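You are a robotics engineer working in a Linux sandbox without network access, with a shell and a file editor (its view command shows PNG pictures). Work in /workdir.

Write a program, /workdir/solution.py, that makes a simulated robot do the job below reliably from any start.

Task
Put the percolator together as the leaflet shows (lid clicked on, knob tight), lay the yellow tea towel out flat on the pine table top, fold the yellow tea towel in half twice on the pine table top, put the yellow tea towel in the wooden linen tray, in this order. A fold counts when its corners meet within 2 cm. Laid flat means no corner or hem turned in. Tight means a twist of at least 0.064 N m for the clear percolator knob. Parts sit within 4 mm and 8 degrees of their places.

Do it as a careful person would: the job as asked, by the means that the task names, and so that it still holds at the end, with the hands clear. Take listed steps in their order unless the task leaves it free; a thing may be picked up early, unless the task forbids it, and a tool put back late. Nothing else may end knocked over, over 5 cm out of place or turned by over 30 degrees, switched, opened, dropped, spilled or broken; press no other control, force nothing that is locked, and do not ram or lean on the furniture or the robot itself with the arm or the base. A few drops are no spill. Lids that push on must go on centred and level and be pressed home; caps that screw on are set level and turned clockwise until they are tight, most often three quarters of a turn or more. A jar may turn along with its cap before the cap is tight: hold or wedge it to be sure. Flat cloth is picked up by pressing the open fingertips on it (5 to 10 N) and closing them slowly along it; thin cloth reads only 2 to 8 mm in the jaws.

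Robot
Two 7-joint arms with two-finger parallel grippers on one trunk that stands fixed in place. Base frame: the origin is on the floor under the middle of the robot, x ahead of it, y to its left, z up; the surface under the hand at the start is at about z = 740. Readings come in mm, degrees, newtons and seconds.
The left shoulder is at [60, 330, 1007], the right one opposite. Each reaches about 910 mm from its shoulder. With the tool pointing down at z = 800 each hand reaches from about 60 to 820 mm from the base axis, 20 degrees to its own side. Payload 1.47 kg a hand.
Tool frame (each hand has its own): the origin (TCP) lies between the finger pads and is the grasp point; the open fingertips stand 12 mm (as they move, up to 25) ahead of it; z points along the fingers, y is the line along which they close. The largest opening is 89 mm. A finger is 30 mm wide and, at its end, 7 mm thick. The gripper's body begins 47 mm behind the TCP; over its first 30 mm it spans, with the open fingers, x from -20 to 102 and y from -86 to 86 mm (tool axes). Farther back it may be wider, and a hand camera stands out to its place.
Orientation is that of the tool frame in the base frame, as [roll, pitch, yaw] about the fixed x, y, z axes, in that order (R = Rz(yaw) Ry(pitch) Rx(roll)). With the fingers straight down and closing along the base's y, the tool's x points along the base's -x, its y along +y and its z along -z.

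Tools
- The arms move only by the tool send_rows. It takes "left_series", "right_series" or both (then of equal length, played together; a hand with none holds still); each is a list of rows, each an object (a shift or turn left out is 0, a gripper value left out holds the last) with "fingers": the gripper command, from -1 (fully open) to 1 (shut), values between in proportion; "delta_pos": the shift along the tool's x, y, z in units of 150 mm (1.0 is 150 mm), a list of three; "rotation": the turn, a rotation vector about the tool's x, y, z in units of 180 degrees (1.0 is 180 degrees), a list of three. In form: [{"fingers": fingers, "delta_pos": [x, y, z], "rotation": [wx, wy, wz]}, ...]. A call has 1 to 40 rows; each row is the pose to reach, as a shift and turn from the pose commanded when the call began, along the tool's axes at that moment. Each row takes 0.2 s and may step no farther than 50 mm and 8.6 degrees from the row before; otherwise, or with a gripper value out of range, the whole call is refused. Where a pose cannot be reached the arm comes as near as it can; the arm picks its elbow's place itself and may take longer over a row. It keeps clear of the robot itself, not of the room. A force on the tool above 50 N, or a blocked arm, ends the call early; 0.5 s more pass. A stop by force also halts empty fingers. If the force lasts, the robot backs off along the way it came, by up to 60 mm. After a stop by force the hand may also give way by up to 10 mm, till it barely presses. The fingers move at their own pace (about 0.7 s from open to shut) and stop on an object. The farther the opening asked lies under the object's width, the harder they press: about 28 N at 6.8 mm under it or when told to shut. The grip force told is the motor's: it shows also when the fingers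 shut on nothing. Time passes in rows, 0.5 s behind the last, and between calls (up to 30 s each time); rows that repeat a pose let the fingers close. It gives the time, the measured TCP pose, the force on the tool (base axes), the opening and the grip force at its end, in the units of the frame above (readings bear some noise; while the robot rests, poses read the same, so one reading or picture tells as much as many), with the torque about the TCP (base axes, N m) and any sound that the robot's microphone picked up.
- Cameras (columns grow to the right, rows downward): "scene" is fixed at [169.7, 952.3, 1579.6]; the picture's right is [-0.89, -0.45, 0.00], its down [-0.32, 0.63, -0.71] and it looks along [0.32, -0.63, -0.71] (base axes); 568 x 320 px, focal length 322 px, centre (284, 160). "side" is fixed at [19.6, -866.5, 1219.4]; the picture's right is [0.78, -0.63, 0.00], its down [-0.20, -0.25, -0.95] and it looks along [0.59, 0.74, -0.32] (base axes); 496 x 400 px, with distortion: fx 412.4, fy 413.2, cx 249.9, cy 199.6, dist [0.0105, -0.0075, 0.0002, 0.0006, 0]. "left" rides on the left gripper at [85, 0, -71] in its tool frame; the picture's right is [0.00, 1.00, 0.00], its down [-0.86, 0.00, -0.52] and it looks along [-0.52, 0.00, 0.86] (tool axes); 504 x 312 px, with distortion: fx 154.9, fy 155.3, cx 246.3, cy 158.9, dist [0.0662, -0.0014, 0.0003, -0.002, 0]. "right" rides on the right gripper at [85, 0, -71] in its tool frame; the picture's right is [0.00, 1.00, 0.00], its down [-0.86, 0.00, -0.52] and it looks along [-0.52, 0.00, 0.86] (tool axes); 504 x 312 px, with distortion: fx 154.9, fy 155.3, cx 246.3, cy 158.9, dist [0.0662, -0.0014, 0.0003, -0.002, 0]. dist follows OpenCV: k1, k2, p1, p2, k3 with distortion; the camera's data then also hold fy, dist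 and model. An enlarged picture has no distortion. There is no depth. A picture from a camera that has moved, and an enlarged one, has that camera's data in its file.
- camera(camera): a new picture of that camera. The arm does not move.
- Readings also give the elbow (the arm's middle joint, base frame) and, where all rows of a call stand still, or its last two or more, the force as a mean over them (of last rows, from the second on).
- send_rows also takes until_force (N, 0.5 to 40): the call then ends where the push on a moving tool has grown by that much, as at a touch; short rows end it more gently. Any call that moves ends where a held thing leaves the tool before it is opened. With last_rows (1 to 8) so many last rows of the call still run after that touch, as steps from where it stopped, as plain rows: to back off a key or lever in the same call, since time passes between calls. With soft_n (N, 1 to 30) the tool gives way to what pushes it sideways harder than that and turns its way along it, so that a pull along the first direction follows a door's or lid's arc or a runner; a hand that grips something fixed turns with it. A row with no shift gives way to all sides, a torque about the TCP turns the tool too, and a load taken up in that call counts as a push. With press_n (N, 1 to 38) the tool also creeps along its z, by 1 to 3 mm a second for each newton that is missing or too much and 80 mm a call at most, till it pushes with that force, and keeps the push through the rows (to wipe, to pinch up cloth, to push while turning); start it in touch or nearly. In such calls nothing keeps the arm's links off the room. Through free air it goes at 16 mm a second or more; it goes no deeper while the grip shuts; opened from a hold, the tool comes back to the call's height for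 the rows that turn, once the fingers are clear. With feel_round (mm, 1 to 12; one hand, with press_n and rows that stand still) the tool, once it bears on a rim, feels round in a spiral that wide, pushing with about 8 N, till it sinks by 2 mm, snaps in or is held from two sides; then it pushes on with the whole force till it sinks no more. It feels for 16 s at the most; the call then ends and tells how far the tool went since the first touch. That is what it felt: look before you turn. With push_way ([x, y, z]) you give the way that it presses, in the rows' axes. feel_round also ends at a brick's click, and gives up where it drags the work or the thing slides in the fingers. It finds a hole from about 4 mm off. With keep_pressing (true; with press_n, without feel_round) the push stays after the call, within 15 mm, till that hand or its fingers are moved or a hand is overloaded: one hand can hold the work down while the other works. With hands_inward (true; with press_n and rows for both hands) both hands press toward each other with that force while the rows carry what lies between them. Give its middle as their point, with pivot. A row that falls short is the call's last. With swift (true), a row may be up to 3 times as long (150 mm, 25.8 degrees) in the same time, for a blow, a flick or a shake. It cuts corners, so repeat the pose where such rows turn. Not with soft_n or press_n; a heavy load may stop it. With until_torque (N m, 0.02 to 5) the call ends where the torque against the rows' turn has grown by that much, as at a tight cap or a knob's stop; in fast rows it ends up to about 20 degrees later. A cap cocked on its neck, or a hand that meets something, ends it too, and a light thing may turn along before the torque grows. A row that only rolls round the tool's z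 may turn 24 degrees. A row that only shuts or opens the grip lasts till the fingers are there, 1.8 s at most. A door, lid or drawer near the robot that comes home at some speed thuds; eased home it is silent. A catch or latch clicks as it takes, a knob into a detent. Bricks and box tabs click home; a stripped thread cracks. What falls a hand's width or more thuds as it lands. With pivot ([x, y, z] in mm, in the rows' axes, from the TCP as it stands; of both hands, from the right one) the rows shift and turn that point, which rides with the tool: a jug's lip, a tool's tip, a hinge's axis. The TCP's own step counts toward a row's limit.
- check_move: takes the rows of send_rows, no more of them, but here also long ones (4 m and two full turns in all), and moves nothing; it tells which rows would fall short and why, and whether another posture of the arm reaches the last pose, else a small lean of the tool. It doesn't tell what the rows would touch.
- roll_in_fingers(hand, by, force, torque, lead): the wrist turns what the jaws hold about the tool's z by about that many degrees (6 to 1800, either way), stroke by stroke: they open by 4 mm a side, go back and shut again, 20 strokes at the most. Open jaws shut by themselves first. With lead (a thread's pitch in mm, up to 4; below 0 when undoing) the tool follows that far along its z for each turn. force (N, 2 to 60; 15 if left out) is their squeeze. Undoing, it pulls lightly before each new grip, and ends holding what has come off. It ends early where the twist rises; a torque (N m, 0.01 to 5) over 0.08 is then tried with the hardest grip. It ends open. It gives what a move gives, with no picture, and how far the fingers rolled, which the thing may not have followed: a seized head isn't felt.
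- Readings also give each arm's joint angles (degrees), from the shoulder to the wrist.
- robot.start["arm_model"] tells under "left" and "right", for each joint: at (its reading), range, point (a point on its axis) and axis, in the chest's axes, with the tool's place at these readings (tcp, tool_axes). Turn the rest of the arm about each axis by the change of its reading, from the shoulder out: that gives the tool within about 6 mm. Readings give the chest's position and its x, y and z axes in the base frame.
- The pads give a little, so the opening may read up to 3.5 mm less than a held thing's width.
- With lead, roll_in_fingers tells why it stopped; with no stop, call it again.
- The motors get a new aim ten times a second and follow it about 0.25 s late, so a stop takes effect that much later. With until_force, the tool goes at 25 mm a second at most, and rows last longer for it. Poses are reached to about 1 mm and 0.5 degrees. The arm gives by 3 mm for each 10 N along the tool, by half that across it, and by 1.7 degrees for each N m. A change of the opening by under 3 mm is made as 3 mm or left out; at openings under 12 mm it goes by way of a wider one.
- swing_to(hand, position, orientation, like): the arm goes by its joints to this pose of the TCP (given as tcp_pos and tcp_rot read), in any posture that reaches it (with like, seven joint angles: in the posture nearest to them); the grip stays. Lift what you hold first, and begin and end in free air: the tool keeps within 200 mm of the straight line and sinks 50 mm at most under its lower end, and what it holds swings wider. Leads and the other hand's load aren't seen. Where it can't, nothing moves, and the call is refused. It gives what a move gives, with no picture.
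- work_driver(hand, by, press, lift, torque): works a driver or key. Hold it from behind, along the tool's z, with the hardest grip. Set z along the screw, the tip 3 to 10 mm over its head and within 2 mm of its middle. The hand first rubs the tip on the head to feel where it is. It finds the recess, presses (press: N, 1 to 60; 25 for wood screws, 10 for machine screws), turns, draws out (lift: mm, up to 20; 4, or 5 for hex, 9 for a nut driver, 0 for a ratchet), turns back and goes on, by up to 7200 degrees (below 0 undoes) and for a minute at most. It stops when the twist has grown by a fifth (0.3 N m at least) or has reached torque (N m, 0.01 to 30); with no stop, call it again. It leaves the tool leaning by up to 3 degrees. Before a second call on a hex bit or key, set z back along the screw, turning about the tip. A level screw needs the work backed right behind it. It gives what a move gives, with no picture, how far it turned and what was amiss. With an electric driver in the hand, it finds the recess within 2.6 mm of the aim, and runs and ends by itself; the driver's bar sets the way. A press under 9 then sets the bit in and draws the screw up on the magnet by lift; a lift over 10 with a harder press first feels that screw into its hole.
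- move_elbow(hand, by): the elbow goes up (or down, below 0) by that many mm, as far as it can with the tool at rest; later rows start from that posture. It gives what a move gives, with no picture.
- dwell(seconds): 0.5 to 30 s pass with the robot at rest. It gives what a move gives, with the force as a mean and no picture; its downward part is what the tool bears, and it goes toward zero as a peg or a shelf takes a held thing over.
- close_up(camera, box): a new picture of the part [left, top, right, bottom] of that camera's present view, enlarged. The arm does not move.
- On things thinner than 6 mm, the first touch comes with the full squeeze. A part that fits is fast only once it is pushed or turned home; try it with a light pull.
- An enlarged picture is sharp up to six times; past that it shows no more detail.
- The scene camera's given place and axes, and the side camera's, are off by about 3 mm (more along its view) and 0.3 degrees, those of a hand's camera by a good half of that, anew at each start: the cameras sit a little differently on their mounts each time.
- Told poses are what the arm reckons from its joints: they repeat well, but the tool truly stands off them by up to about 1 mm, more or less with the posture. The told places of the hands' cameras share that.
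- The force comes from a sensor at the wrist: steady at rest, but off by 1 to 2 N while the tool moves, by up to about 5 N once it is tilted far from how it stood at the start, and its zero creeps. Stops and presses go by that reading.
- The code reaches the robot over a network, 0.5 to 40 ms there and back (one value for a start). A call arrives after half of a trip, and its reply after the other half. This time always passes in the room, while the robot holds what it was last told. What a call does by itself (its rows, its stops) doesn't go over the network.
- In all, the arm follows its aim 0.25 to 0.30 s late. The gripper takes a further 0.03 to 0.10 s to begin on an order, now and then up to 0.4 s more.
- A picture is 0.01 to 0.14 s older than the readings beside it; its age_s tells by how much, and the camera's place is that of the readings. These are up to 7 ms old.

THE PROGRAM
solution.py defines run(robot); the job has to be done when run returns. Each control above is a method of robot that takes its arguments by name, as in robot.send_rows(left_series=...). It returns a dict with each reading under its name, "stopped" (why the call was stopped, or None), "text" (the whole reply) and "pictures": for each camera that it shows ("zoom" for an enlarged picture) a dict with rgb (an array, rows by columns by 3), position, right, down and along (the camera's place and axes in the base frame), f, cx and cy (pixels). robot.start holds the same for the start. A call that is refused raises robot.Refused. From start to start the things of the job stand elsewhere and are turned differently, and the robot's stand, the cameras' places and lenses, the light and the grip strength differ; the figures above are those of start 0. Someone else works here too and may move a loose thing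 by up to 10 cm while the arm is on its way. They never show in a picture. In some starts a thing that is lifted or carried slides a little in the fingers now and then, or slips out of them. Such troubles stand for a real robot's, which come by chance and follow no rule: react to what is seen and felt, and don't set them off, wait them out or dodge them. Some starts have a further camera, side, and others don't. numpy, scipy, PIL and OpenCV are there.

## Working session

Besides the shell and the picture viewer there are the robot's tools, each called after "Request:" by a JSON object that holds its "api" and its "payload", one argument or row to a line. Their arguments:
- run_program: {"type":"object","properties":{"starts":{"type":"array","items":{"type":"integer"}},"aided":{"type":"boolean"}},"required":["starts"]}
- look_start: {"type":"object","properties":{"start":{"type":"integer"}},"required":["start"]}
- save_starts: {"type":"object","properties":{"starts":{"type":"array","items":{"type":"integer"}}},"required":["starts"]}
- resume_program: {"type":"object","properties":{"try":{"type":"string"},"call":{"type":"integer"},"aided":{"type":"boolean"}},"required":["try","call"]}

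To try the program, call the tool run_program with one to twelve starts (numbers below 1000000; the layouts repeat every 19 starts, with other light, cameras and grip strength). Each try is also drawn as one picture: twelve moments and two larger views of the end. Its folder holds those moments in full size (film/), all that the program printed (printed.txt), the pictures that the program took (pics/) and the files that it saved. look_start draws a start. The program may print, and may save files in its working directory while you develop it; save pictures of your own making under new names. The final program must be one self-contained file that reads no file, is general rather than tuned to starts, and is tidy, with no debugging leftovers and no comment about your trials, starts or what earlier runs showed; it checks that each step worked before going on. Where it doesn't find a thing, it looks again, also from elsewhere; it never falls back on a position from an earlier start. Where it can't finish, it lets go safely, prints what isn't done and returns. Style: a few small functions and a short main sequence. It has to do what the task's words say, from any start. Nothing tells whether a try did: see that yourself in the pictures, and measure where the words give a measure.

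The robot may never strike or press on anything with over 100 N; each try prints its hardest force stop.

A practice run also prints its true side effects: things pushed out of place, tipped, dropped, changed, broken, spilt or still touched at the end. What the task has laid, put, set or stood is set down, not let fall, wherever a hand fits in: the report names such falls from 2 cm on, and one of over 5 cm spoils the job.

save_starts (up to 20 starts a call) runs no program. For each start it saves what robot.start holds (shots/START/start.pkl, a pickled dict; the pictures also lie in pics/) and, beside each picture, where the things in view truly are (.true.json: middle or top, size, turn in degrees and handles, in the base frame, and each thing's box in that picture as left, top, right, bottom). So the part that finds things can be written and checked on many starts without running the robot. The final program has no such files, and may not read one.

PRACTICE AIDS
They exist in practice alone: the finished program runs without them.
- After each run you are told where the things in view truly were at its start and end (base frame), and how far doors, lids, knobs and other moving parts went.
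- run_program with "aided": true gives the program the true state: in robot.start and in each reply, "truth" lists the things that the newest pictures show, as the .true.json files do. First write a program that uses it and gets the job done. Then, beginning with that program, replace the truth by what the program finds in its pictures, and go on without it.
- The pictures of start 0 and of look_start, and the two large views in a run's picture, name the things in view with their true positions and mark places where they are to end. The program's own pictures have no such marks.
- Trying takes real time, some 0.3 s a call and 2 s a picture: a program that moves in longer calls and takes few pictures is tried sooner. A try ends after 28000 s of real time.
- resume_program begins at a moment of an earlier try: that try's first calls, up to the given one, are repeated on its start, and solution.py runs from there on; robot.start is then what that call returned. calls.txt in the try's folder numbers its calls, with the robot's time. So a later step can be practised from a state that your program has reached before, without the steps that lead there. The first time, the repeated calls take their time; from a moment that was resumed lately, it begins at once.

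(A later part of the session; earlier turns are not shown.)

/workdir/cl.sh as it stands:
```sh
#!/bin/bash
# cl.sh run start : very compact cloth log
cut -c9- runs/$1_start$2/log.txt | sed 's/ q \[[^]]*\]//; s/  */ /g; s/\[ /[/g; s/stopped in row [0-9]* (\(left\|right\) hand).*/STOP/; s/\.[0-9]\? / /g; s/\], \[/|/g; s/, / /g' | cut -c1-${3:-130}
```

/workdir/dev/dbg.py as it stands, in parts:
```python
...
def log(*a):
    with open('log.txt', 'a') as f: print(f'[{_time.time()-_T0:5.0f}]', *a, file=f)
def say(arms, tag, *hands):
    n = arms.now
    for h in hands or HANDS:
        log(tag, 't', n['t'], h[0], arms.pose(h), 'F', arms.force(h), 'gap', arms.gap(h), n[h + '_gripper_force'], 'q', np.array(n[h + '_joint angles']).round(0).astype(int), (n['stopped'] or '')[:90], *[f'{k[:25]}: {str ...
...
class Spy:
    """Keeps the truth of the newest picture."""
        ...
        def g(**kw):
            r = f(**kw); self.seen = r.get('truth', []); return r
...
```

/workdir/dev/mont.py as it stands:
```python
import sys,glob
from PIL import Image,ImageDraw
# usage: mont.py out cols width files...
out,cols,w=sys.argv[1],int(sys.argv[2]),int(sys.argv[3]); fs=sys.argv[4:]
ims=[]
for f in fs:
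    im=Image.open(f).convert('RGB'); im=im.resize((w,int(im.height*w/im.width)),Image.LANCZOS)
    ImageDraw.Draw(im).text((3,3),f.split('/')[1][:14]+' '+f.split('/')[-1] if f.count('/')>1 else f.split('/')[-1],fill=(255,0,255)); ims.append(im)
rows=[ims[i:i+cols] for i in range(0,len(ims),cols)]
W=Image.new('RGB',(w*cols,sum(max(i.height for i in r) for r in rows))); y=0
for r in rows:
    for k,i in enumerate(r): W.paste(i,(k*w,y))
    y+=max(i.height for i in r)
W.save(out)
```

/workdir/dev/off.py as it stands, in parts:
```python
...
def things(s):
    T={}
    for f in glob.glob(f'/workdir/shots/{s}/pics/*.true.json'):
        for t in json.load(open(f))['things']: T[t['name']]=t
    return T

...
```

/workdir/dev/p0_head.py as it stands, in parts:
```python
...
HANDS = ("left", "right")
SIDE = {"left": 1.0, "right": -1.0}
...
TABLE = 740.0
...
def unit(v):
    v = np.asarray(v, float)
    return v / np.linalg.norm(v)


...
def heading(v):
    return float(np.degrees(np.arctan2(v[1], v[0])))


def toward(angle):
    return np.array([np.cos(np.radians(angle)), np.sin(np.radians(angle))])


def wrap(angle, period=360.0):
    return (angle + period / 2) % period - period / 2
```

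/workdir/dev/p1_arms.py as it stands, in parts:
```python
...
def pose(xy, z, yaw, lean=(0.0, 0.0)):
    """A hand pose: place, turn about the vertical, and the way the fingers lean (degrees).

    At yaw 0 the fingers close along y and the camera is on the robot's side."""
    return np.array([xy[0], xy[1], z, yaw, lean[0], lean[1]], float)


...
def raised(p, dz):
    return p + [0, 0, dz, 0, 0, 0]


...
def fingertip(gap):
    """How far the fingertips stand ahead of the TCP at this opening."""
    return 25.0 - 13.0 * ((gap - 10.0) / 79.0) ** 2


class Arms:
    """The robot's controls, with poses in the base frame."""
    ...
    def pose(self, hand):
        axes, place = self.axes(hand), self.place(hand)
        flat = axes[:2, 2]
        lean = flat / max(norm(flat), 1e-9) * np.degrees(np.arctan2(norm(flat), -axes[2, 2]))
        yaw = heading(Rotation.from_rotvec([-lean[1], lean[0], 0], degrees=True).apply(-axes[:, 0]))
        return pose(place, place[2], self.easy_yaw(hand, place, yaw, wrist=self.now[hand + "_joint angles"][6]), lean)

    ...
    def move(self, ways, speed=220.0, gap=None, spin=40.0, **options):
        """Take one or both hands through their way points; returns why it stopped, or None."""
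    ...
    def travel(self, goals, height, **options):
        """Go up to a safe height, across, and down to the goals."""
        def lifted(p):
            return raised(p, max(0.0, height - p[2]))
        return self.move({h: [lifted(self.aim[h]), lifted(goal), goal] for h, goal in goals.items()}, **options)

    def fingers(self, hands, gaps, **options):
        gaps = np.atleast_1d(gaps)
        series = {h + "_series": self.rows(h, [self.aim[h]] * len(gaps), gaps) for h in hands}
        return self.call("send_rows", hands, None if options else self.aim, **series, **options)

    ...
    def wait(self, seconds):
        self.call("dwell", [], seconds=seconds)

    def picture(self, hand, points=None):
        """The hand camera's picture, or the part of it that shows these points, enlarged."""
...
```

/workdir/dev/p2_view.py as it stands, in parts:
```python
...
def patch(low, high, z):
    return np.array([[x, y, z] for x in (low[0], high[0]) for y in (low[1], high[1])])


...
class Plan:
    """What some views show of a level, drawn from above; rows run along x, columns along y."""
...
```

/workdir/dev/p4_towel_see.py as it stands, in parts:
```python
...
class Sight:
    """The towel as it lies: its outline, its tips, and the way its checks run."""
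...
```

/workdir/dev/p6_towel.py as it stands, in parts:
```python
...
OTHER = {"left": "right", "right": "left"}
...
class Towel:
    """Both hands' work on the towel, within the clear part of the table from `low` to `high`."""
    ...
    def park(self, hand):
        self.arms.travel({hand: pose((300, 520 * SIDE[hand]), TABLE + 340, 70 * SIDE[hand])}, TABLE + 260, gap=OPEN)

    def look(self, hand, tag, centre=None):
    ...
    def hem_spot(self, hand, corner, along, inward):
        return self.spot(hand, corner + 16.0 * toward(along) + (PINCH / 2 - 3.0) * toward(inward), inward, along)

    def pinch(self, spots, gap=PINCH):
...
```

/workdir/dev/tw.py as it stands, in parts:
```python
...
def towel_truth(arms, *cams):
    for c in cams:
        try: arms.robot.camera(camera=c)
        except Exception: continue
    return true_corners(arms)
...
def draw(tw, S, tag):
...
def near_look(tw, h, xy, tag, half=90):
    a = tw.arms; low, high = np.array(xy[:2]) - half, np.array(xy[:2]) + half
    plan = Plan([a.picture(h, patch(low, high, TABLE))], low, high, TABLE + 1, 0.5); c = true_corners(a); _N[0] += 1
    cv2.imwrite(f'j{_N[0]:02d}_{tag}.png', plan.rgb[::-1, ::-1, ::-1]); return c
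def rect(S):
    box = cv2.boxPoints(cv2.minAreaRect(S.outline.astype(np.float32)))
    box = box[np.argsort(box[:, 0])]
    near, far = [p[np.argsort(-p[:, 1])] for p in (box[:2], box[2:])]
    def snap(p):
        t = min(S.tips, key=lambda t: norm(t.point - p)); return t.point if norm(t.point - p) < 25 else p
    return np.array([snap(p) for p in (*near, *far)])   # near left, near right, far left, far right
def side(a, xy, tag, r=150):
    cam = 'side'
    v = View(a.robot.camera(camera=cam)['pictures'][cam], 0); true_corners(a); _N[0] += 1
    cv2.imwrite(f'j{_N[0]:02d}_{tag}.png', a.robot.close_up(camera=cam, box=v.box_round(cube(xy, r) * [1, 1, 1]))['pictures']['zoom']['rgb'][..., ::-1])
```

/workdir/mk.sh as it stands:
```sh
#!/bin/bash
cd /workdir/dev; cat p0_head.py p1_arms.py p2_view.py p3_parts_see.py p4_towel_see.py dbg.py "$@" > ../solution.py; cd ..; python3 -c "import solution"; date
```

View /workdir/m0.png

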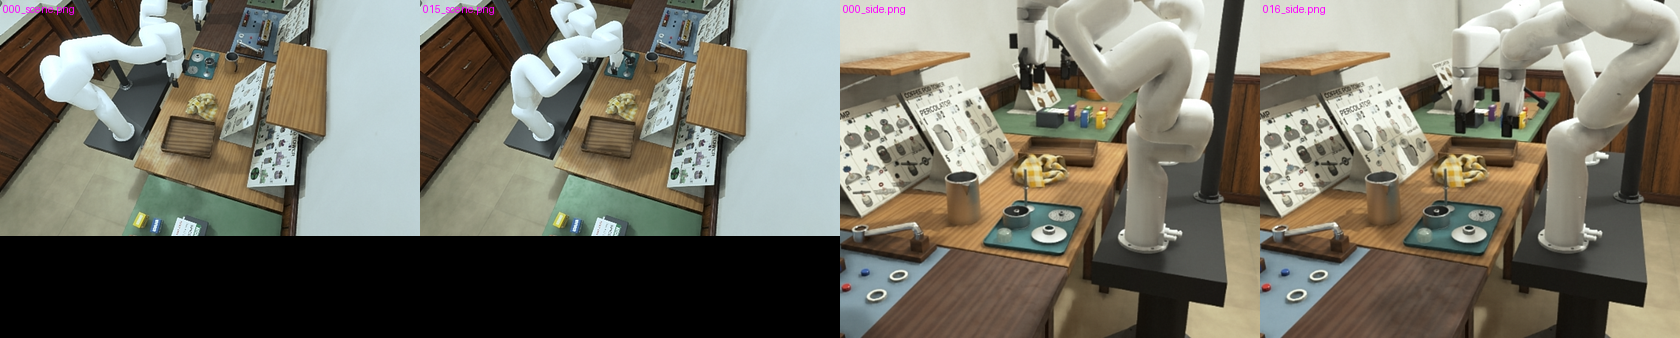

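```bash
cd /workdir
grep -n "" runs/021_start12/calls.txt | sed -n 100,112p | tr '\n' ';'
cat > dev/e16.py <<'E'
def fold1(tw):
    a = tw.arms; tw.park('right')
    S = tw.look('left', 'flat'); c = rect(S)
    src = {'left': c[2], 'right': c[3]}; dst = {'left': c[0], 'right': c[1]}
    u = {h: unit(dst[h] - src[h]) for h in HANDS}
    src = {h: dst[h] - 338 * u[h] for h in HANDS}
    spots = {h: tw.hem_spot(h, src[h], heading(src[OTHER[h]] - src[h]), heading(u[h])) for h in HANDS}
    tw.pinch(spots); towel_truth(a, 'scene', 'side')
    def at(s, z): return {h: pose(spots[h][:2] + (s - 31) * u[h], TABLE + 25 + z, spots[h][3]) for h in HANDS}
    L = 338.0
    def go(*st): a.move({h: [at(*s)[h] for s in st] for h in HANDS}, speed=80)
    go((65, 36), (L / 2, L / 2 - 36), (L - 65, 38), (L - 27, 8)); towel_truth(a, 'scene', 'side'); say(a, 'placed')
    a.fingers(HANDS, 20)
    go((L + 20, 8)); go((L + 20, 50)); towel_truth(a, 'scene', 'side')
    a.fingers(HANDS, 0); go((L - 9, 50), (L - 9, 8)); a.fingers(HANDS, [0] * 10, press_n=6); say(a, 'pressed'); go((L - 9, 100))
def fold2(tw):
    a = tw.arms; tw.park('right')
    S = tw.look('left', 'f1'); c = rect(S)
    src = {'left': c[0], 'right': c[2]}; dst = {'left': c[1], 'right': c[3]}
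    u = unit(c[1] + c[3] - c[0] - c[2]); w = toward(heading(u) + 90); G = 40.0; L = 435.0
    inset = {'left': 11 * w, 'right': -11 * w}; yaw = {'left': heading(w), 'right': heading(w) - 180}; lean = {'left': 3 * w, 'right': -3 * w}
    def at(p, z): return {h: pose(p[h] + inset[h], TABLE + 25 + z, yaw[h], lean[h]) for h in HANDS}
    a.travel({'left': pose((300, 330), 1000, 0)}, 1000)
    tw.pinch({h: raised(p, -23) for h, p in at({h: src[h] + (G / 2 - 3) * u for h in HANDS}, 0).items()}, G); side(a, np.r_[src['left'], 780], 'held', 120)
    drag = max(0.0, -200 - dst['left'][1] - G / 2); log('drag', drag)
    def go(*st):
        r = a.move({h: [at(*s)[h] for s in st] for h in HANDS}, speed=80)
        if r: log('STOP', r)
    def along(p, s): return {h: p[h] + s * u for h in HANDS}
    go((along(src, 110), 120), (along(src, L / 2 - 110 - drag), 150), (along(src, L / 2 - G / 2 - drag), L / 2 - 45)); side(a, np.r_[src['left'] + 200 * u, 850], 'top', 160)
    low, high = np.array([tw.low[0], -330]), np.array([tw.low[0] + 290, -50])
    plan = Plan([a.picture('left', patch(low, high, TABLE))], low, high, TABLE + 3); S = Sight(plan, plan.xy[..., 0] > tw.low[0] + 2); draw(tw, S, 'mid')
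    ends = sorted(sorted([t.point for t in S.tips], key=lambda p: p[1])[:2], key=lambda p: p[0]); log(ends); dst = dict(zip(HANDS, ends))
    go((along(dst, -80), 50), (along(dst, -32), 15)); side(a, np.r_[dst['left'], 780], 'placed', 120); say(a, 'placed')
    a.fingers(HANDS, 22)
    go((along(dst, 20), 15)); go((along(dst, 20), 80)); side(a, np.r_[dst['left'], 780], 'ironed', 120)
    a.move({h: raised(a.aim[h], 100) + [0, 150 * SIDE[h], 0, 0, 0, 0] for h in HANDS}); tw.park('right')
    S = tw.look('left', 'fold2'); log(rect(S).round(1).tolist())
def run(robot):
    a = Arms(Spy(robot)); tw = Towel(a, (215, -353), (640, 197))
    fold1(tw); fold2(tw)
E
./mk.sh p5_percolator.py p6_towel.py tw.py e16.py
```

```text
100:100 222.4 s close_up;101:101 227.6 s send_rows;102:102 232.8 s send_rows;103:103 232.8 s camera;104:104 232.8 s close_up;105:105 238.2 s send_rows;106:106 240.3 s send_rows;107:107 241.7 s send_rows;108:108 245.1 s send_rows;109:109 249.2 s send_rows;110:110 249.2 s camera;111:111 249.3 s close_up;112:112 255.1 s send_rows;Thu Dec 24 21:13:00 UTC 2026
```

Request:
{"api": "resume_program", "payload": {
  "try": "020_start12",
  "call": 84,
  "aided": true
}}

```text
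start 12: the program ran to its end; ended at 276 s after 52 calls; force stops 0; side effects: linen box was pushed out of place; picture: runs/025_start12/film.png
truly, at the start (base frame, mm): percolator pot middle [561.0, 339.0, 802.0], turned -48.0 degrees; pump stem middle [406.0, 251.0, 808.0], turned -87.0 degrees; grounds basket middle [399.0, 343.0, 764.0], turned -87.0 degrees; spreader plate middle [296.0, 260.0, 750.0], turned -87.0 degrees; percolator lid middle [293.0, 385.0, 756.0], turned -87.0 degrees; clear percolator knob middle [397.0, 432.0, 758.0], turned -87.0 degrees; yellow tea towel middle [452.0, -18.0, 765.0], its own corners [[366.0, -88.0, 741.0], [435.0, 27.0, 743.0], [410.0, 65.0, 742.0], [537.0, -123.0, 741.0]], 21% lying open; pine table top top [620.0, -2.0, 740.0], turned 90.0 degrees; linen box top [452.0, -253.0, 746.0], turned -83.0 degrees; wooden linen tray middle [452.0, -253.0, 762.0], turned -83.0 degrees; draining tray middle [344.0, 338.0, 746.0], turned -87.0 degrees; percolator leaflet middle [720.0, -2.0, 873.0], turned -90.0 degrees
truly, at the end (base frame, mm): percolator pot middle [561.0, 339.0, 802.0], turned -48.0 degrees; pump stem middle [406.0, 251.0, 808.0], turned -87.0 degrees; grounds basket middle [399.0, 343.0, 764.0], turned -87.0 degrees; spreader plate middle [296.0, 260.0, 750.0], turned -87.0 degrees; percolator lid middle [293.0, 385.0, 756.0], turned -87.0 degrees; clear percolator knob middle [397.0, 432.0, 758.0], turned -87.0 degrees; yellow tea towel middle [356.0, -131.0, 745.0], its own corners [[276.0, -233.0, 759.0], [272.0, -234.0, 743.0], [287.0, -232.0, 747.0], [295.0, -237.0, 758.0]], 27% lying open; pine table top top [620.0, -2.0, 740.0], turned 90.0 degrees; linen box top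 [395.0, -469.0, 746.0], turned -90.0 degrees; wooden linen tray middle [395.0, -469.0, 762.0], turned -90.0 degrees; ginger tin middle [385.0, -735.0, 778.0], turned -95.0 degrees; nutmeg tin middle [465.0, -735.0, 778.0], turned -84.0 degrees; percolator leaflet middle [720.0, -2.0, 873.0], turned -90.0 degrees; paprika tin middle [390.0, -830.0, 778.0], turned -86.0 degrees; moving label middle [605.0, -715.0, 815.0], turned -90.0 degrees
```

```bash
cd /workdir; ./cl.sh 025 12 170 | grep -v seen; cd runs/025_start12; python3 ../../dev/mont.py ../../m0.png 4 420 j*.png p0[2-9]*.png
```

```text
 true [[258 140 746|263 -292 741|584 -296 756|583 136 757]] open 1 top 757.0
LOOK1 flat area 1.046 hems [1.14 1.13]
shut t 212 l [583 121 765 89 0 0.1] F [-0 0 7.4] gap 2 20 
shut t 212 r [587 -280 765 -90 0 0.2] F [0 -0 5.5] gap 2 19 
 true [[270 138 746|279 -294 741|587 -295 778|582 135 776]] open 0.97 top 779.0
 true [[265 138 747|277 -294 741|305 -292 764|302 138 763]] open 0.53 top 765.0
placed t 219 l [302 125 773 89 -0 -0.2] F [0 0 -0.1] gap 2 19 
placed t 219 r [305 -276 773 -90 0 0.1] F [0 -0 0.7] gap 2 20 
SHORT {'left': (array([287.2 125.6 773.5]) array([255.4 125  773  89.5 0  0 ])) 'right': (array([304.7 -277.7 773.5]) array([258.6 -277.6 773  -90.7 -0  0 ]))} ["row 1 (r
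SHORT {'left': (array([270.9 125.2 794 ]) array([255.4 125  815  89.5 0  0 ])) 'right': (array([292.8 -277  783.6]) array([258.6 -277.6 815  -90.7 0  0 ]))} ["row 2 (row 
 true [[265 138 746|278 -294 741|291 -292 752|287 138 743]] open 0.54 top 758.0
SHORT {'left': (array([284.8 124.6 786.8]) array([284.4 124.7 773  89.5 0  0 ])) 'right': (array([287.2 -277.6 799.1]) array([287.6 -277.9 773  -90.7 0  0 ]))} ["row 4 (r
pressed t 228 l [284 123 766 89 0 0.2] F [-2 1 12.3] gap 0 16 
pressed t 228 r [288 -277 781 -90 0 -0.2] F [0 -0 0.3] gap 0 16 
 true [[265 139 745|278 -294 741|291 -292 752|287 138 743]] open 0.54 top 758.0
LOOK2 f1 area 0.554 hems [1.11]
shut t 251 l [278 120 766 0 3 -0.2] F [-0 0 8.7] gap 4 19 
shut t 251 r [426 134 766 -178 -3 0 ] F [0 -0 6.8] gap 2 20 
 true [[264 122 768|282 -276 741|296 -273 751|289 122 767]] open 0 top 782.0
drag 76.71393618699068
 true [[267 19 916|273 -228 741|288 -226 751|292 19 915]] open 0.32 top 930.0
 true [[267 19 916|273 -228 741|288 -226 751|292 19 915]] open 0.32 top 930.0
LOOK5 mid area 0.236 hems []
[array([272.8 -228.6]) array([448.3 -243.4])]
 true [[273 -197 760|274 -233 741|287 -231 750|298 -196 759]] open 0.26 top 773.0
placed t 263 l [286 -196 780 1 3 0.2] F [3 -0 0.5] gap 4 19 
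placed t 263 r [436 -212 779 -178 -3 -0.1] F [-2 0 0.5] gap 2 20 
 true [[276 -233 759|272 -234 743|287 -232 747|295 -237 758]] open 0.27 top 770.0
 true [[276 -233 759|272 -234 743|287 -232 747|295 -237 758]] open 0.27 top 770.0
LOOK8 fold2 area 0.277 hems []
[[255.9 -22.8|272.1 -234.8|444.0 -20.3|432.5 -231.4]]
```

View /workdir/m0.png

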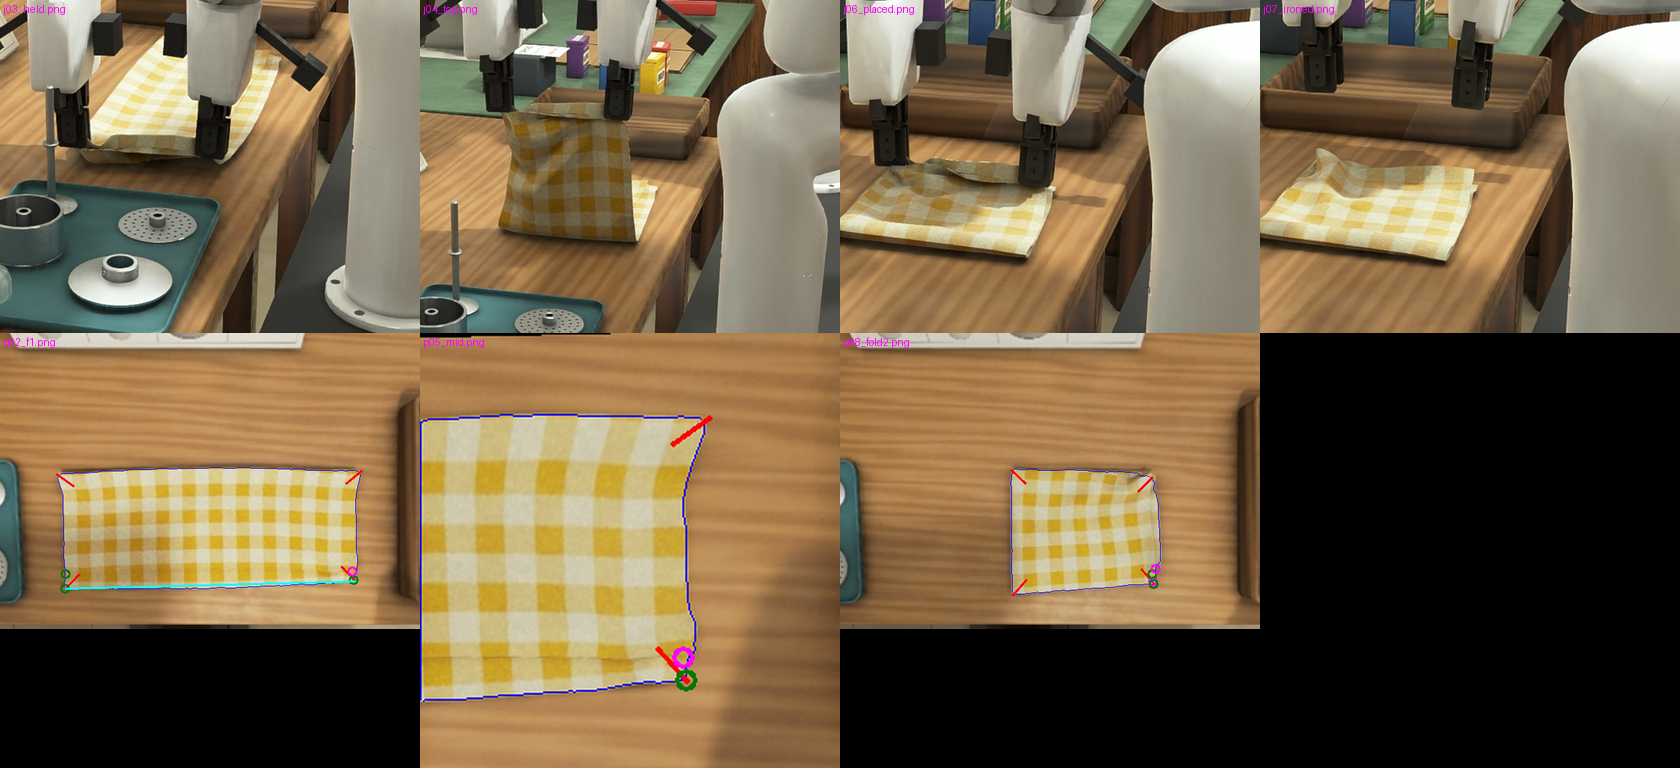

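```bash
cd /workdir; grep SHORT runs/025_start12/log.txt | sed 's/.*}//' | cut -c1-400; grep placed runs/025_start12/log.txt | cut -c1-200; cat dev/kin.py | head -60
```

```text
 ["row 1 (row 1: the arm would meet the robot's body; short by 15.0 mm and 0.0 degrees)"]
 ["row 2 (row 2: the arm would meet the robot's body; short by 16.0 mm and 0.0 degrees)"]
 ["row 4 (row 4: the arm would meet the robot's body; short by 13.0 mm and 0.0 degrees)"]
[   30] placed t 219.6 l [302.1 125.5 773.8  89.3  -0.   -0.2] F [ 0.4  0.3 -0.1] gap 2.0 19.7 q [  4  -5  38 160   8  24 -56] 
[   30] placed t 219.6 r [ 305.4 -276.5  773.4  -90.9    0.     0.1] F [ 0.4 -0.1  0.7] gap 2.0 20.2 q [-108   41  104  168  -64   45  -34] 
[  103] placed t 263.0 l [ 286.4 -196.9  780.3    1.3    3.     0.2] F [ 3.3 -0.1  0.5] gap 4.8 19.7 q [ 53  34  17 104 -18  43 -99] 
[  103] placed t 263.0 r [ 436.1 -212.3  779.9 -178.9   -3.    -0.1] F [-2.9  0.3  0.5] gap 2.0 20.5 q [-57  28  71 140 -41  42  46] 
import numpy as np,pickle
from scipy.spatial.transform import Rotation as Rot
S=pickle.load(open('/workdir/shots/0/start.pkl','rb'))
def fk(h,q,S=S):
    m=S['arm_model'][h]; R=np.eye(3); t=np.array(S['chest position'],float); pts=[];axs=[]
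    for a,p,ax,qi in zip(m['at'],m['point'],m['axis'],q):
        p=np.array(p);ax=np.array(ax)/np.linalg.norm(ax)
        pts.append(R@p+t); axs.append(R@ax)
        Ri=Rot.from_rotvec(ax*np.radians(qi-a)).as_matrix()
        t=t+R@(p-Ri@p); R=R@Ri
    return R@np.array(m['tcp'])+t,R@np.array(m['tool_axes']).T,np.array(pts),np.array(axs)
def ik(h,p,R,q0,it=100,pref=None):
    q=np.array(q0,float); rg=np.array(S['arm_model'][h]['range'])
    for i in range(it):
        t,Rt,pts,axs=fk(h,q)
        e=np.r_[(np.array(p)-t)/300,Rot.from_matrix(R@Rt.T).as_rotvec()]
        J=np.vstack([np.cross(axs,t-pts).T/300,axs.T])
        Ji=J.T@np.linalg.inv(J@J.T+1e-3*np.eye(6))
        dq=Ji@e
        if pref is not None: dq+=(np.eye(7)-Ji@J)@np.radians(np.array(pref)-q)*np.array([0,0,1,0,1,0,0])@(np.eye(7)-Ji@J)*0.3
        dq*=min(1,0.3/max(1e-9,np.abs(dq).max()))
        q=np.clip(q+np.degrees(dq),rg[:,0],rg[:,1])
    return q,np.linalg.norm(e[:3])*300,np.degrees(np.linalg.norm(e[3:]))
```

```bash
cd /workdir; grep -h " r \[" runs/025_start12/log.txt runs/021_start12/log.txt runs/020_start12/log.txt runs/020_start0/log.txt| sed 's/F \[.*q \[/ q [/' | cut -c9-150; python3 -c "
import pickle,numpy as np
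S=pickle.load(open('shots/0/start.pkl','rb')); m=S['arm_model']['right']; print(m['range']); print(np.round(m['point']).tolist(), np.round(m['axis'],2).tolist(), m['at'])"
```

```text
shut t 212.4 r [ 587.7 -280.2  765.9  -90.4    0.2    0.2]  q [-49  52  62 110 -57  56 -48] 
placed t 219.6 r [ 305.4 -276.5  773.4  -90.9    0.     0.1]  q [-108   41  104  168  -64   45  -34] 
pressed t 228.3 r [ 288.  -277.8  781.3  -90.9    0.1   -0.2]  q [-103   89   96  169  -84   91  -23] 
shut t 251.8 r [ 426.   134.7  766.5 -178.7   -3.1    0. ]  q [ 11  54  52  93 -45  59  76] 
placed t 263.0 r [ 436.1 -212.3  779.9 -178.9   -3.    -0.1]  q [-57  28  71 140 -41  42  46] 
down t 238.2 r [ 550.1 -283.1  768.7  -89.9    0.3    0. ]  q [-56  49  66 119 -59  54 -46] 
ironed t 240.3 r [ 604.9 -283.7  768.8  -90.     0.3   -0. ]  q [-48  54  62 106 -58  58 -50] 
shut t 263.2 r [ 278.4 -279.2  766.6  -90.6    0.3    0.2]  q [-146   23  148  177  -29   25  -58] 
placed t 271.3 r [ 564.  -282.5  771.4  -90.6    0.     0.1]  q [-139  -30  143  119   28   40 -104] 
shut t 38.1 r [543.4  -3.2 767.5 -50.1   0.1  -0.1]  q [ 22  38  13 100 -12  44 -88] 
shut t 104.7 r [ 280.3 -125.1  765.9  -46.2    0.1   -0. ]  q [ -35  -43   90  158   67   47 -138] 
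shut t 129.4 r [ 284.8 -106.4  766.5 -122.5    0.3    0.3]  q [-37 -58  91 154  76  60 -64] 
shut t 167.1 r [ 305.5 -239.8  766.3  -92.7    0.3    0.1]  q [-113   19  123  169  -38   26  -41] 
shut t 38.9 r [ 454.   138.7  766.4 -100.8    0.4    0.2]  q [ 41  42  11  92 -10  47 -23] 
shut t 56.7 r [ 587.    -9.5  766.1 -113.2    0.3    0.3]  q [ 24  42   9  91  -8  47 -31] 
shut t 78.3 r [501.7  62.3 768.8 -10.3   0.1   0.4]  q [  26   39   18   98  -16   45 -118] 
shut t 146.1 r [ 338.9  -66.6  766.3 -130.1    0.5    0.4]  q [ 30   8  13 148  -4  24  -3] 
[[-175.0, 175.0], [-116.0, 118.0], [-175.0, 175.0], [-3.0, 181.0], [-175.0, 175.0], [-95.0, 178.0], [-175.0, 175.0]]
[[60.0, -330.0, 0.0], [60.0, -330.0, 0.0], [76.0, -323.0, 292.0], [118.0, -292.0, 289.0], [400.0, -83.0, 271.0], [400.0, -83.0, 271.0], [461.0, -37.0, 174.0]] [[0.0, 0.0, 1.0], [-0.41, 0.91, 0.0], [0.06, 0.02, 1.0], [-0.59, 0.8, 0.01], [0.77, 0.58, -0.27], [-0.6, 0.8, -0.0], [-0.0, -0.0, -1.0]] [24.34, 3.47, 12.18, 102.37, -0.77, 74.26, -143.35]
```

```bash
cd /workdir; cat > dev/t9.py <<'E'
import sys; sys.path.insert(0,'/workdir/dev')
from off import *
for s in range(19):
    T=things(s); t=T['pine table top']['top']; F=T['percolator leaflet']; D=T['draining tray']; P=T['percolator pot']; L=T['linen box']; W=T['yellow tea towel']
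    a=np.radians(D['yaw']+90)
    print(f"{s:2d} x0 {t[0]-405:.0f} y0 {t[1]:4.0f} | leaf foot {F['centre'][0]-96.5:.0f} y {F['centre'][1]:4.0f} yaw {F['yaw']+90:3.0f} | drain edge {D['centre'][1]-135*np.cos(a)-105*abs(np.sin(a)):4.0f} x {D['centre'][0]:.0f} | pot {P['centre'][0]:.0f} {P['centre'][1]:.0f} yaw {P['yaw']:4.0f} | linen {L['top'][0]:.0f} {L['top'][1]:.0f} {L['yaw']+90:3.0f} | towel {W['centre'][0]:.0f} {W['centre'][1]:.0f}")
E
python3 dev/t9.py; python3 -c "
import json
for t in json.load(open('/workdir/shots/0/pics/000_scene.true.json'))['things']: print(t['name'], t.get('centre',t.get('top')), t.get('size'))" | head -30
```

```text
 0 x0 265 y0   98 | leaf foot 674 y   98 yaw   0 | drain edge  275 x 415 | pot 642 453 yaw -110 | linen 506 -154  -2 | towel 495 66
percolator pot [642.0, 453.0, 802.0] [145.0, 92.0, 125.0]
pump stem [478.0, 328.0, 808.0] [50.0, 50.0, 128.0]
grounds basket [470.0, 421.0, 764.0] [73.0, 73.0, 40.0]
spreader plate [367.0, 337.0, 750.0] [75.0, 75.0, 12.0]
percolator lid [365.0, 462.0, 756.0] [90.0, 90.0, 25.0]
clear percolator knob [468.0, 510.0, 758.0] [41.0, 41.0, 29.0]
yellow tea towel [495.0, 66.0, 764.0] None
pine table top [670.0, 98.0, 740.0] [995.0, 810.0]
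linen box [506.0, -154.0, 746.0] [213.0, 273.0]
wooden linen tray [506.0, -154.0, 762.0] [225.0, 285.0, 45.0]
draining tray [415.0, 415.0, 746.0] [270.0, 210.0, 12.0]
percolator leaflet [770.0, 98.0, 873.0] [420.0, 193.0, 265.0]Traceback (most recent call last):
  File "/workdir/dev/t9.py", line 4, in <module>
    T=things(s); t=T['pine table top']['top']; F=T['percolator leaflet']; D=T['draining tray']; P=T['percolator pot']; L=T['linen box']; W=T['yellow tea towel']
                   ~^^^^^^^^^^^^^^^^^^
KeyError: 'pine table top'
```

```bash
cd /workdir; cat > dev/t9.py <<'E'
import sys; sys.path.insert(0,'/workdir/dev')
from off import *
for s in range(19):
    T=things(s); g=lambda n,k='centre':T[n].get(k) if n in T else [np.nan]*3; y=lambda n:T[n]['yaw']+90 if n in T else np.nan
    t=g('pine table top','top'); F=g('percolator leaflet'); D=g('draining tray'); P=g('percolator pot'); L=g('wooden linen tray'); W=g('yellow tea towel')
    a=np.radians(y('draining tray'))
    print(f"{s:2d} x0 {t[0]-405:.0f} y0 {t[1]:4.0f} | leaf {F[0]-96.5:.0f} {F[1]:4.0f} {y('percolator leaflet'):3.0f} | drain {D[1]-135*np.cos(a)-105*abs(np.sin(a)):4.0f} x {D[0]:.0f} | pot {P[0]:.0f} {P[1]:.0f} {y('percolator pot')-90:4.0f} | linen {L[0]:.0f} {L[1]:.0f} {y('wooden linen tray'):3.0f} | towel {W[0]:.0f} {W[1]:.0f}")
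E
python3 dev/t9.py
```

```text
 0 x0 265 y0   98 | leaf 674   98   0 | drain  275 x 415 | pot 642 453 -110 | linen 506 -154  -2 | towel 495 66
 1 x0 nan y0  nan | leaf 564  111  -5 | drain  263 x 343 | pot 595 433  -15 | linen 448 -256   8 | towel 445 68
 2 x0 215 y0  -52 | leaf nan  nan nan | drain   81 x 373 | pot 570 303   85 | linen 427 -305  24 | towel 436 -98
 3 x0 265 y0   -2 | leaf nan  nan nan | drain  164 x 406 | pot 641 378  130 | linen nan nan nan | towel 508 -11
 4 x0 265 y0   -2 | leaf 670  -23  -1 | drain  171 x 387 | pot 597 314  -53 | linen 485 -324   5 | towel 431 -59
 5 x0 215 y0   98 | leaf 618  105   1 | drain  281 x 341 | pot 557 432  156 | linen 436 -236  -4 | towel 452 87
 6 x0 215 y0  -52 | leaf 590  -55  -2 | drain  128 x 343 | pot 581 331  137 | linen 396 -347   4 | towel 452 -98
 7 x0 215 y0   -2 | leaf 600  -21  -3 | drain  144 x 343 | pot 583 284  156 | linen 399 -338  -8 | towel 450 -7
 8 x0 215 y0   -2 | leaf 594   -3   4 | drain  172 x 340 | pot 560 366    5 | linen 447 -363  -1 | towel 485 4
 9 x0 215 y0   -2 | leaf 580   32  -3 | drain  144 x 358 | pot 585 344    6 | linen 409 -358   2 | towel 461 15
10 x0 215 y0   -2 | leaf 604  -25  -2 | drain  155 x 349 | pot 586 320 -130 | linen 379 -332   5 | towel 428 -73
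11 x0 215 y0   98 | leaf 616   83  -1 | drain  245 x 373 | pot 592 484   75 | linen 406 -227   0 | towel 403 50
12 x0 215 y0   -2 | leaf 624   -2   0 | drain  198 x 344 | pot 561 339  -48 | linen 452 -253   7 | towel 452 -18
13 x0 215 y0   48 | leaf 624   48   0 | drain  220 x 346 | pot 539 284  103 | linen 421 -290  -7 | towel 446 49
14 x0 215 y0   98 | leaf 574  143  10 | drain  269 x 378 | pot 592 458  -95 | linen 430 -255  -7 | towel 423 42
15 x0 265 y0   -2 | leaf nan  nan nan | drain  121 x 405 | pot 606 266   86 | linen 463 -290  11 | towel 463 -31
16 x0 215 y0   -2 | leaf 624   -2   0 | drain  195 x 345 | pot 595 311  -80 | linen 416 -283 -26 | towel 385 -25
17 x0 215 y0   48 | leaf 600   47  -3 | drain  243 x 337 | pot 551 424  -40 | linen 386 -236  -6 | towel 483 62
18 x0 nan y0  nan | leaf 570  105   8 | drain  268 x 344 | pot 590 469 -137 | linen 378 -229  -2 | towel 401 71
```

```bash
cd /workdir; tail -1 runs/025_start12/calls.txt
cat > dev/e17.py <<'E'
FLIP = 0
def run(robot):
    a = Arms(Spy(robot)); tw = Towel(a, (215, -353), (640, 197))
    S = tw.look('left', 'f2'); c = rect(S); tw.park('left')
    m = (c[0] + c[2]) / 2; u = toward(heading(c[2] - c[0]) - 90); G = 50.0
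    yaw = heading(u) + 90 + (-180 if FLIP else 0) * 0
    spot = pose(m + (G / 2 - 4) * u, TABLE + 6, -180 + wrap(yaw + 180, 180))
    tw.pinch({'right': spot}, G); side(a, np.r_[m, 780], 'held', 130)
    def go(*st, v=80):
        r = a.move({'right': list(st)}, speed=v); log(r) if r else 0
    y0 = spot[3]
    go(pose(m + 110 * u, TABLE + 25 + 130, y0), pose(m + 170 * u, TABLE + 25 + 200, y0), pose(m + 170 * u, TABLE + 25 + 270, y0)); side(a, np.r_[m + 170 * u, 900], 'top', 150)
    y1 = y0 + 90 + 0 * FLIP; T = np.array([395.0, -469.0]); d = np.array([1.0, 0]) * (1 if FLIP else -1)
    def at(s, z): return pose(T + s * d, TABLE + 6 + 25 + z, y1)
    go(at(-125, 270)); a.wait(1); side(a, np.r_[T, 900], 'over', 170)
    go(at(-115, 205), at(-60, 175)); side(a, np.r_[T, 850], 'touch', 150)
    go(at(60, 50), at(85, 14)); side(a, np.r_[T, 780], 'placed', 150); say(a, 'placed', 'right')
    a.fingers(['right'], 44)
    go(at(85, 120)); side(a, np.r_[T, 780], 'end', 150)
    go(pose(T + [-20, 0], TABLE + 260, 0)); near_look(tw, 'right', T, 'end', 160)
E
./mk.sh p5_percolator.py p6_towel.py tw.py e17.py
```

```text
136 275.7 s close_up
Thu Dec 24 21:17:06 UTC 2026
```

Request:
{"api": "resume_program", "payload": {
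  "try": "025_start12",
  "call": 136,
  "aided": true
}}

```text
start 12: the program ran to its end; ended at 318 s after 31 calls; force stops 0; side effects: linen box was pushed out of place; picture: runs/026_start12/film.png
truly, at the start (base frame, mm): percolator pot middle [561.0, 339.0, 802.0], turned -48.0 degrees; pump stem middle [406.0, 251.0, 808.0], turned -87.0 degrees; grounds basket middle [399.0, 343.0, 764.0], turned -87.0 degrees; spreader plate middle [296.0, 260.0, 750.0], turned -87.0 degrees; percolator lid middle [293.0, 385.0, 756.0], turned -87.0 degrees; clear percolator knob middle [397.0, 432.0, 758.0], turned -87.0 degrees; yellow tea towel middle [452.0, -18.0, 765.0], its own corners [[366.0, -88.0, 741.0], [435.0, 27.0, 743.0], [410.0, 65.0, 742.0], [537.0, -123.0, 741.0]], 21% lying open; pine table top top [620.0, -2.0, 740.0], turned 90.0 degrees; linen box top [452.0, -253.0, 746.0], turned -83.0 degrees; wooden linen tray middle [452.0, -253.0, 762.0], turned -83.0 degrees; draining tray middle [344.0, 338.0, 746.0], turned -87.0 degrees; percolator leaflet middle [720.0, -2.0, 873.0], turned -90.0 degrees
truly, at the end (base frame, mm): percolator pot middle [561.0, 339.0, 802.0], turned -48.0 degrees; pump stem middle [406.0, 251.0, 808.0], turned -87.0 degrees; grounds basket middle [399.0, 343.0, 764.0], turned -87.0 degrees; spreader plate middle [296.0, 260.0, 750.0], turned -87.0 degrees; percolator lid middle [293.0, 385.0, 756.0], turned -87.0 degrees; clear percolator knob middle [397.0, 432.0, 758.0], turned -87.0 degrees; yellow tea towel middle [419.0, -454.0, 763.0], its own corners [[479.0, -551.0, 748.0], [500.0, -486.0, 748.0], [431.0, -468.0, 747.0], [547.0, -381.0, 764.0]], 25% lying open; pine table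 top top [620.0, -2.0, 740.0], turned 90.0 degrees; linen box top [395.0, -469.0, 746.0], turned -90.0 degrees; wooden linen tray middle [395.0, -469.0, 762.0], turned -90.0 degrees; ginger tin middle [385.0, -735.0, 778.0], turned -95.0 degrees; nutmeg tin middle [465.0, -735.0, 778.0], turned -84.0 degrees; moving label middle [605.0, -715.0, 815.0], turned -90.0 degrees; draining tray middle [344.0, 338.0, 746.0], turned -87.0 degrees; label feeder middle [631.0, -715.0, 777.0], turned -90.0 degrees; paprika tin middle [390.0, -830.0, 778.0], turned -86.0 degrees
```

```bash
cd /workdir; ./cl.sh 026 12 170 | grep -v seen; cd runs/026_start12; python3 ../../dev/mont.py ../../m0.png 4 420 j*.png
```

```text
 true [[276 -233 759|272 -234 743|287 -232 747|295 -237 758]] open 0.27 top 770.0
LOOK1 f2 area 0.277 hems []
shut t 292 r [351 -41 768 -179 0 0 ] F [0 -0 7.2] gap 13 19 
 true [[275 -217 758|274 -225 742|289 -223 747|297 -225 759]] open 0.24 top 793.0
 true [[297 -224 828|332 -169 800|433 -171 741|423 -241 750]] open 0.11 top 1033.0
 true [[561 -538 843|514 -496 807|440 -460 747|549 -368 747]] open 0.12 top 1035.0
 true [[503 -551 754|498 -484 747|439 -461 747|539 -370 743]] open 0.13 top 940.0
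 true [[482 -549 747|499 -485 749|431 -468 747|547 -380 764]] open 0.23 top 804.0
placed t 311 r [310 -469 785 -89 -0 0.1] F [0 -0 1.3] gap 2 9 
 true [[479 -551 748|500 -486 748|431 -468 747|547 -381 764]] open 0.25 top 803.0
 true [[479 -551 748|500 -486 748|431 -468 747|547 -381 764]] open 0.25 top 803.0
```

View /workdir/m0.png

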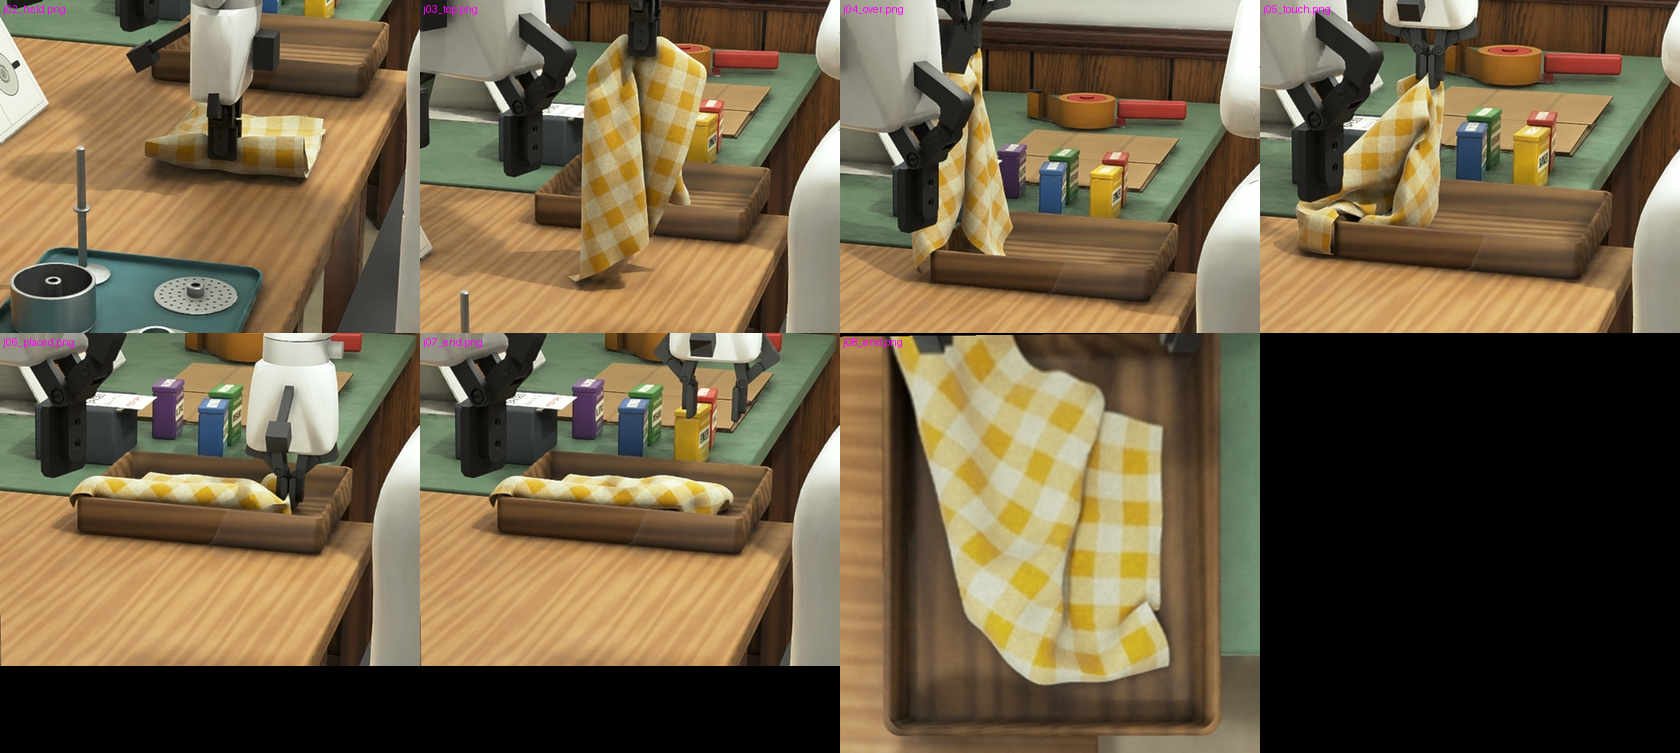

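```bash
cd /workdir
cat > dev/e17.py <<'E'
FLIP = 1; G = 70.0
def pinch2(tw, spots, gap):
    arms = tw.arms
    spots = {h: raised(p, fingertip(gap)) for h, p in spots.items()}
    arms.travel({h: raised(p, 35) for h, p in spots.items()}, TABLE + 200, gap=gap)
    arms.move({h: raised(p, -3) for h, p in spots.items()}, speed=25, until_force=7); say(arms, 'touch', *spots)
    arms.fingers(spots, [gap] * 3 + list(np.arange(gap - 8, 10, -8)) + [0, 0, 0], press_n=8); say(arms, 'shut', *spots)
    arms.move({h: raised(arms.aim[h], 25) for h in spots}, speed=60); say(arms, 'up', *spots)
def run(robot):
    a = Arms(Spy(robot)); tw = Towel(a, (215, -353), (640, 197))
    tw.park('left'); m = np.array([338.0, -237.0]); u = np.array([0, 1.0])
    spot = pose(m + (G / 2 - 3) * u, TABLE + 6, 0 if FLIP else -180); spot[3] = -180
    pinch2(tw, {'right': spot}, G); side(a, np.r_[m, 780], 'held', 130)
    def go(*st, v=80):
        r = a.move({'right': list(st)}, speed=v); log(r) if r else 0
    y0 = spot[3]
    go(pose(m + 110 * u, TABLE + 25 + 130, y0), pose(m + 170 * u, TABLE + 25 + 200, y0), pose(m + 170 * u, TABLE + 25 + 260, y0)); side(a, np.r_[m + 170 * u, 900], 'top', 150); say(a, 'top', 'right')
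    y1 = y0 + 90; T = np.array([395.0, -469.0 - 25]); d = np.array([1.0, 0]) * (-1 if FLIP else 1)
    def at(s, z): return pose(T + s * d, TABLE + 6 + 25 + z, y1)
    go(at(-125, 260)); a.wait(1); side(a, np.r_[T, 900], 'over', 170)
    go(at(-115, 170), at(-70, 145)); side(a, np.r_[T, 850], 'touch', 150)
    go(at(30, 50), at(55, 16)); side(a, np.r_[T, 780], 'placed', 150); say(a, 'placed', 'right')
    a.fingers(['right'], 30); go(at(110, 17))
    go(at(110, 120)); side(a, np.r_[T, 780], 'end', 150)
    go(pose(T + [-20, 0], TABLE + 260, 0)); near_look(tw, 'right', T, 'end', 160)
E
./mk.sh p5_percolator.py p6_towel.py tw.py e17.py
```

```text
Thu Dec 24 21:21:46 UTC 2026
```

Request:
{"api": "resume_program", "payload": {
  "try": "025_start12",
  "call": 136,
  "aided": true
}}

```text
start 12: the program ran to its end; ended at 320 s after 29 calls; force stops 0; side effects: linen box was pushed out of place; picture: runs/027_start12/film.png
truly, at the start (base frame, mm): percolator pot middle [561.0, 339.0, 802.0], turned -48.0 degrees; pump stem middle [406.0, 251.0, 808.0], turned -87.0 degrees; grounds basket middle [399.0, 343.0, 764.0], turned -87.0 degrees; spreader plate middle [296.0, 260.0, 750.0], turned -87.0 degrees; percolator lid middle [293.0, 385.0, 756.0], turned -87.0 degrees; clear percolator knob middle [397.0, 432.0, 758.0], turned -87.0 degrees; yellow tea towel middle [452.0, -18.0, 765.0], its own corners [[366.0, -88.0, 741.0], [435.0, 27.0, 743.0], [410.0, 65.0, 742.0], [537.0, -123.0, 741.0]], 21% lying open; pine table top top [620.0, -2.0, 740.0], turned 90.0 degrees; linen box top [452.0, -253.0, 746.0], turned -83.0 degrees; wooden linen tray middle [452.0, -253.0, 762.0], turned -83.0 degrees; draining tray middle [344.0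, 338.0, 746.0], turned -87.0 degrees; percolator leaflet middle [720.0, -2.0, 873.0], turned -90.0 degrees
truly, at the end (base frame, mm): percolator pot middle [561.0, 339.0, 802.0], turned -48.0 degrees; pump stem middle [406.0, 251.0, 808.0], turned -87.0 degrees; grounds basket middle [399.0, 343.0, 764.0], turned -87.0 degrees; spreader plate middle [296.0, 260.0, 750.0], turned -87.0 degrees; percolator lid middle [293.0, 385.0, 756.0], turned -87.0 degrees; clear percolator knob middle [397.0, 432.0, 758.0], turned -87.0 degrees; yellow tea towel middle [411.0, -426.0, 759.0], its own corners [[277.0, -561.0, 751.0], [323.0, -339.0, 753.0], [357.0, -339.0, 758.0], [289.0, -543.0, 753.0]], 34% lying open; pine table top top [620.0, -2.0, 740.0], turned 90.0 degrees; linen box top [392.0, -469.0, 746.0], turned -90.0 degrees; wooden linen tray middle [392.0, -469.0, 762.0], turned -90.0 degrees; ginger tin middle [385.0, -735.0, 778.0], turned -95.0 degrees; nutmeg tin middle [465.0, -735.0, 778.0], turned -84.0 degrees; moving label middle [605.0, -715.0, 815.0], turned -90.0 degrees; draining tray middle [344.0, 338.0, 746.0], turned -87.0 degrees; paprika tin middle [390.0, -830.0, 778.0], turned -86.0 degrees; label feeder middle [631.0, -715.0, 777.0], turned -90.0 degrees
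```

```bash
cd /workdir; ./cl.sh 027 12 170 | grep -v seen; cd runs/027_start12; python3 ../../dev/mont.py ../../m0.png 4 380 j*.png
```

```text
touch t 287 r [338 -205 761 -179 -0 -0 ] F [-1 0 4.7] gap 70 1 
shut t 291 r [340 -205 768 -180 0 0.1] F [0 -1 7 ] gap 15 20 
up t 293 r [337 -205 791 -180 -0 -0 ] F [0 -0 0.5] gap 14 18 
 true [[302 -233 803|284 -237 768|293 -224 778|308 -233 773]] open 0.24 top 806.0
 true [[291 -78 1049|275 -251 741|286 -160 761|306 -92 1001]] open 0.24 top 1049.0
top t 297 r [338 -66 1025 -180 -0 -0 ] F [-0 -0 0.1] gap 14 17 
 true [[531 -550 1030|324 -340 754|358 -340 758|544 -524 1006]] open 0.26 top 1041.0
 true [[478 -547 927|325 -340 756|359 -340 760|490 -522 891]] open 0.23 top 927.0
 true [[355 -539 808|325 -339 754|359 -339 759|367 -517 766]] open 0.27 top 808.0
placed t 312 r [339 -493 786 -90 0 0.3] F [-0 -0 0.2] gap 14 16 
 true [[277 -561 751|323 -339 753|357 -339 758|289 -543 753]] open 0.34 top 801.0
 true [[277 -561 751|323 -339 753|357 -339 758|289 -543 753]] open 0.34 top 801.0
```

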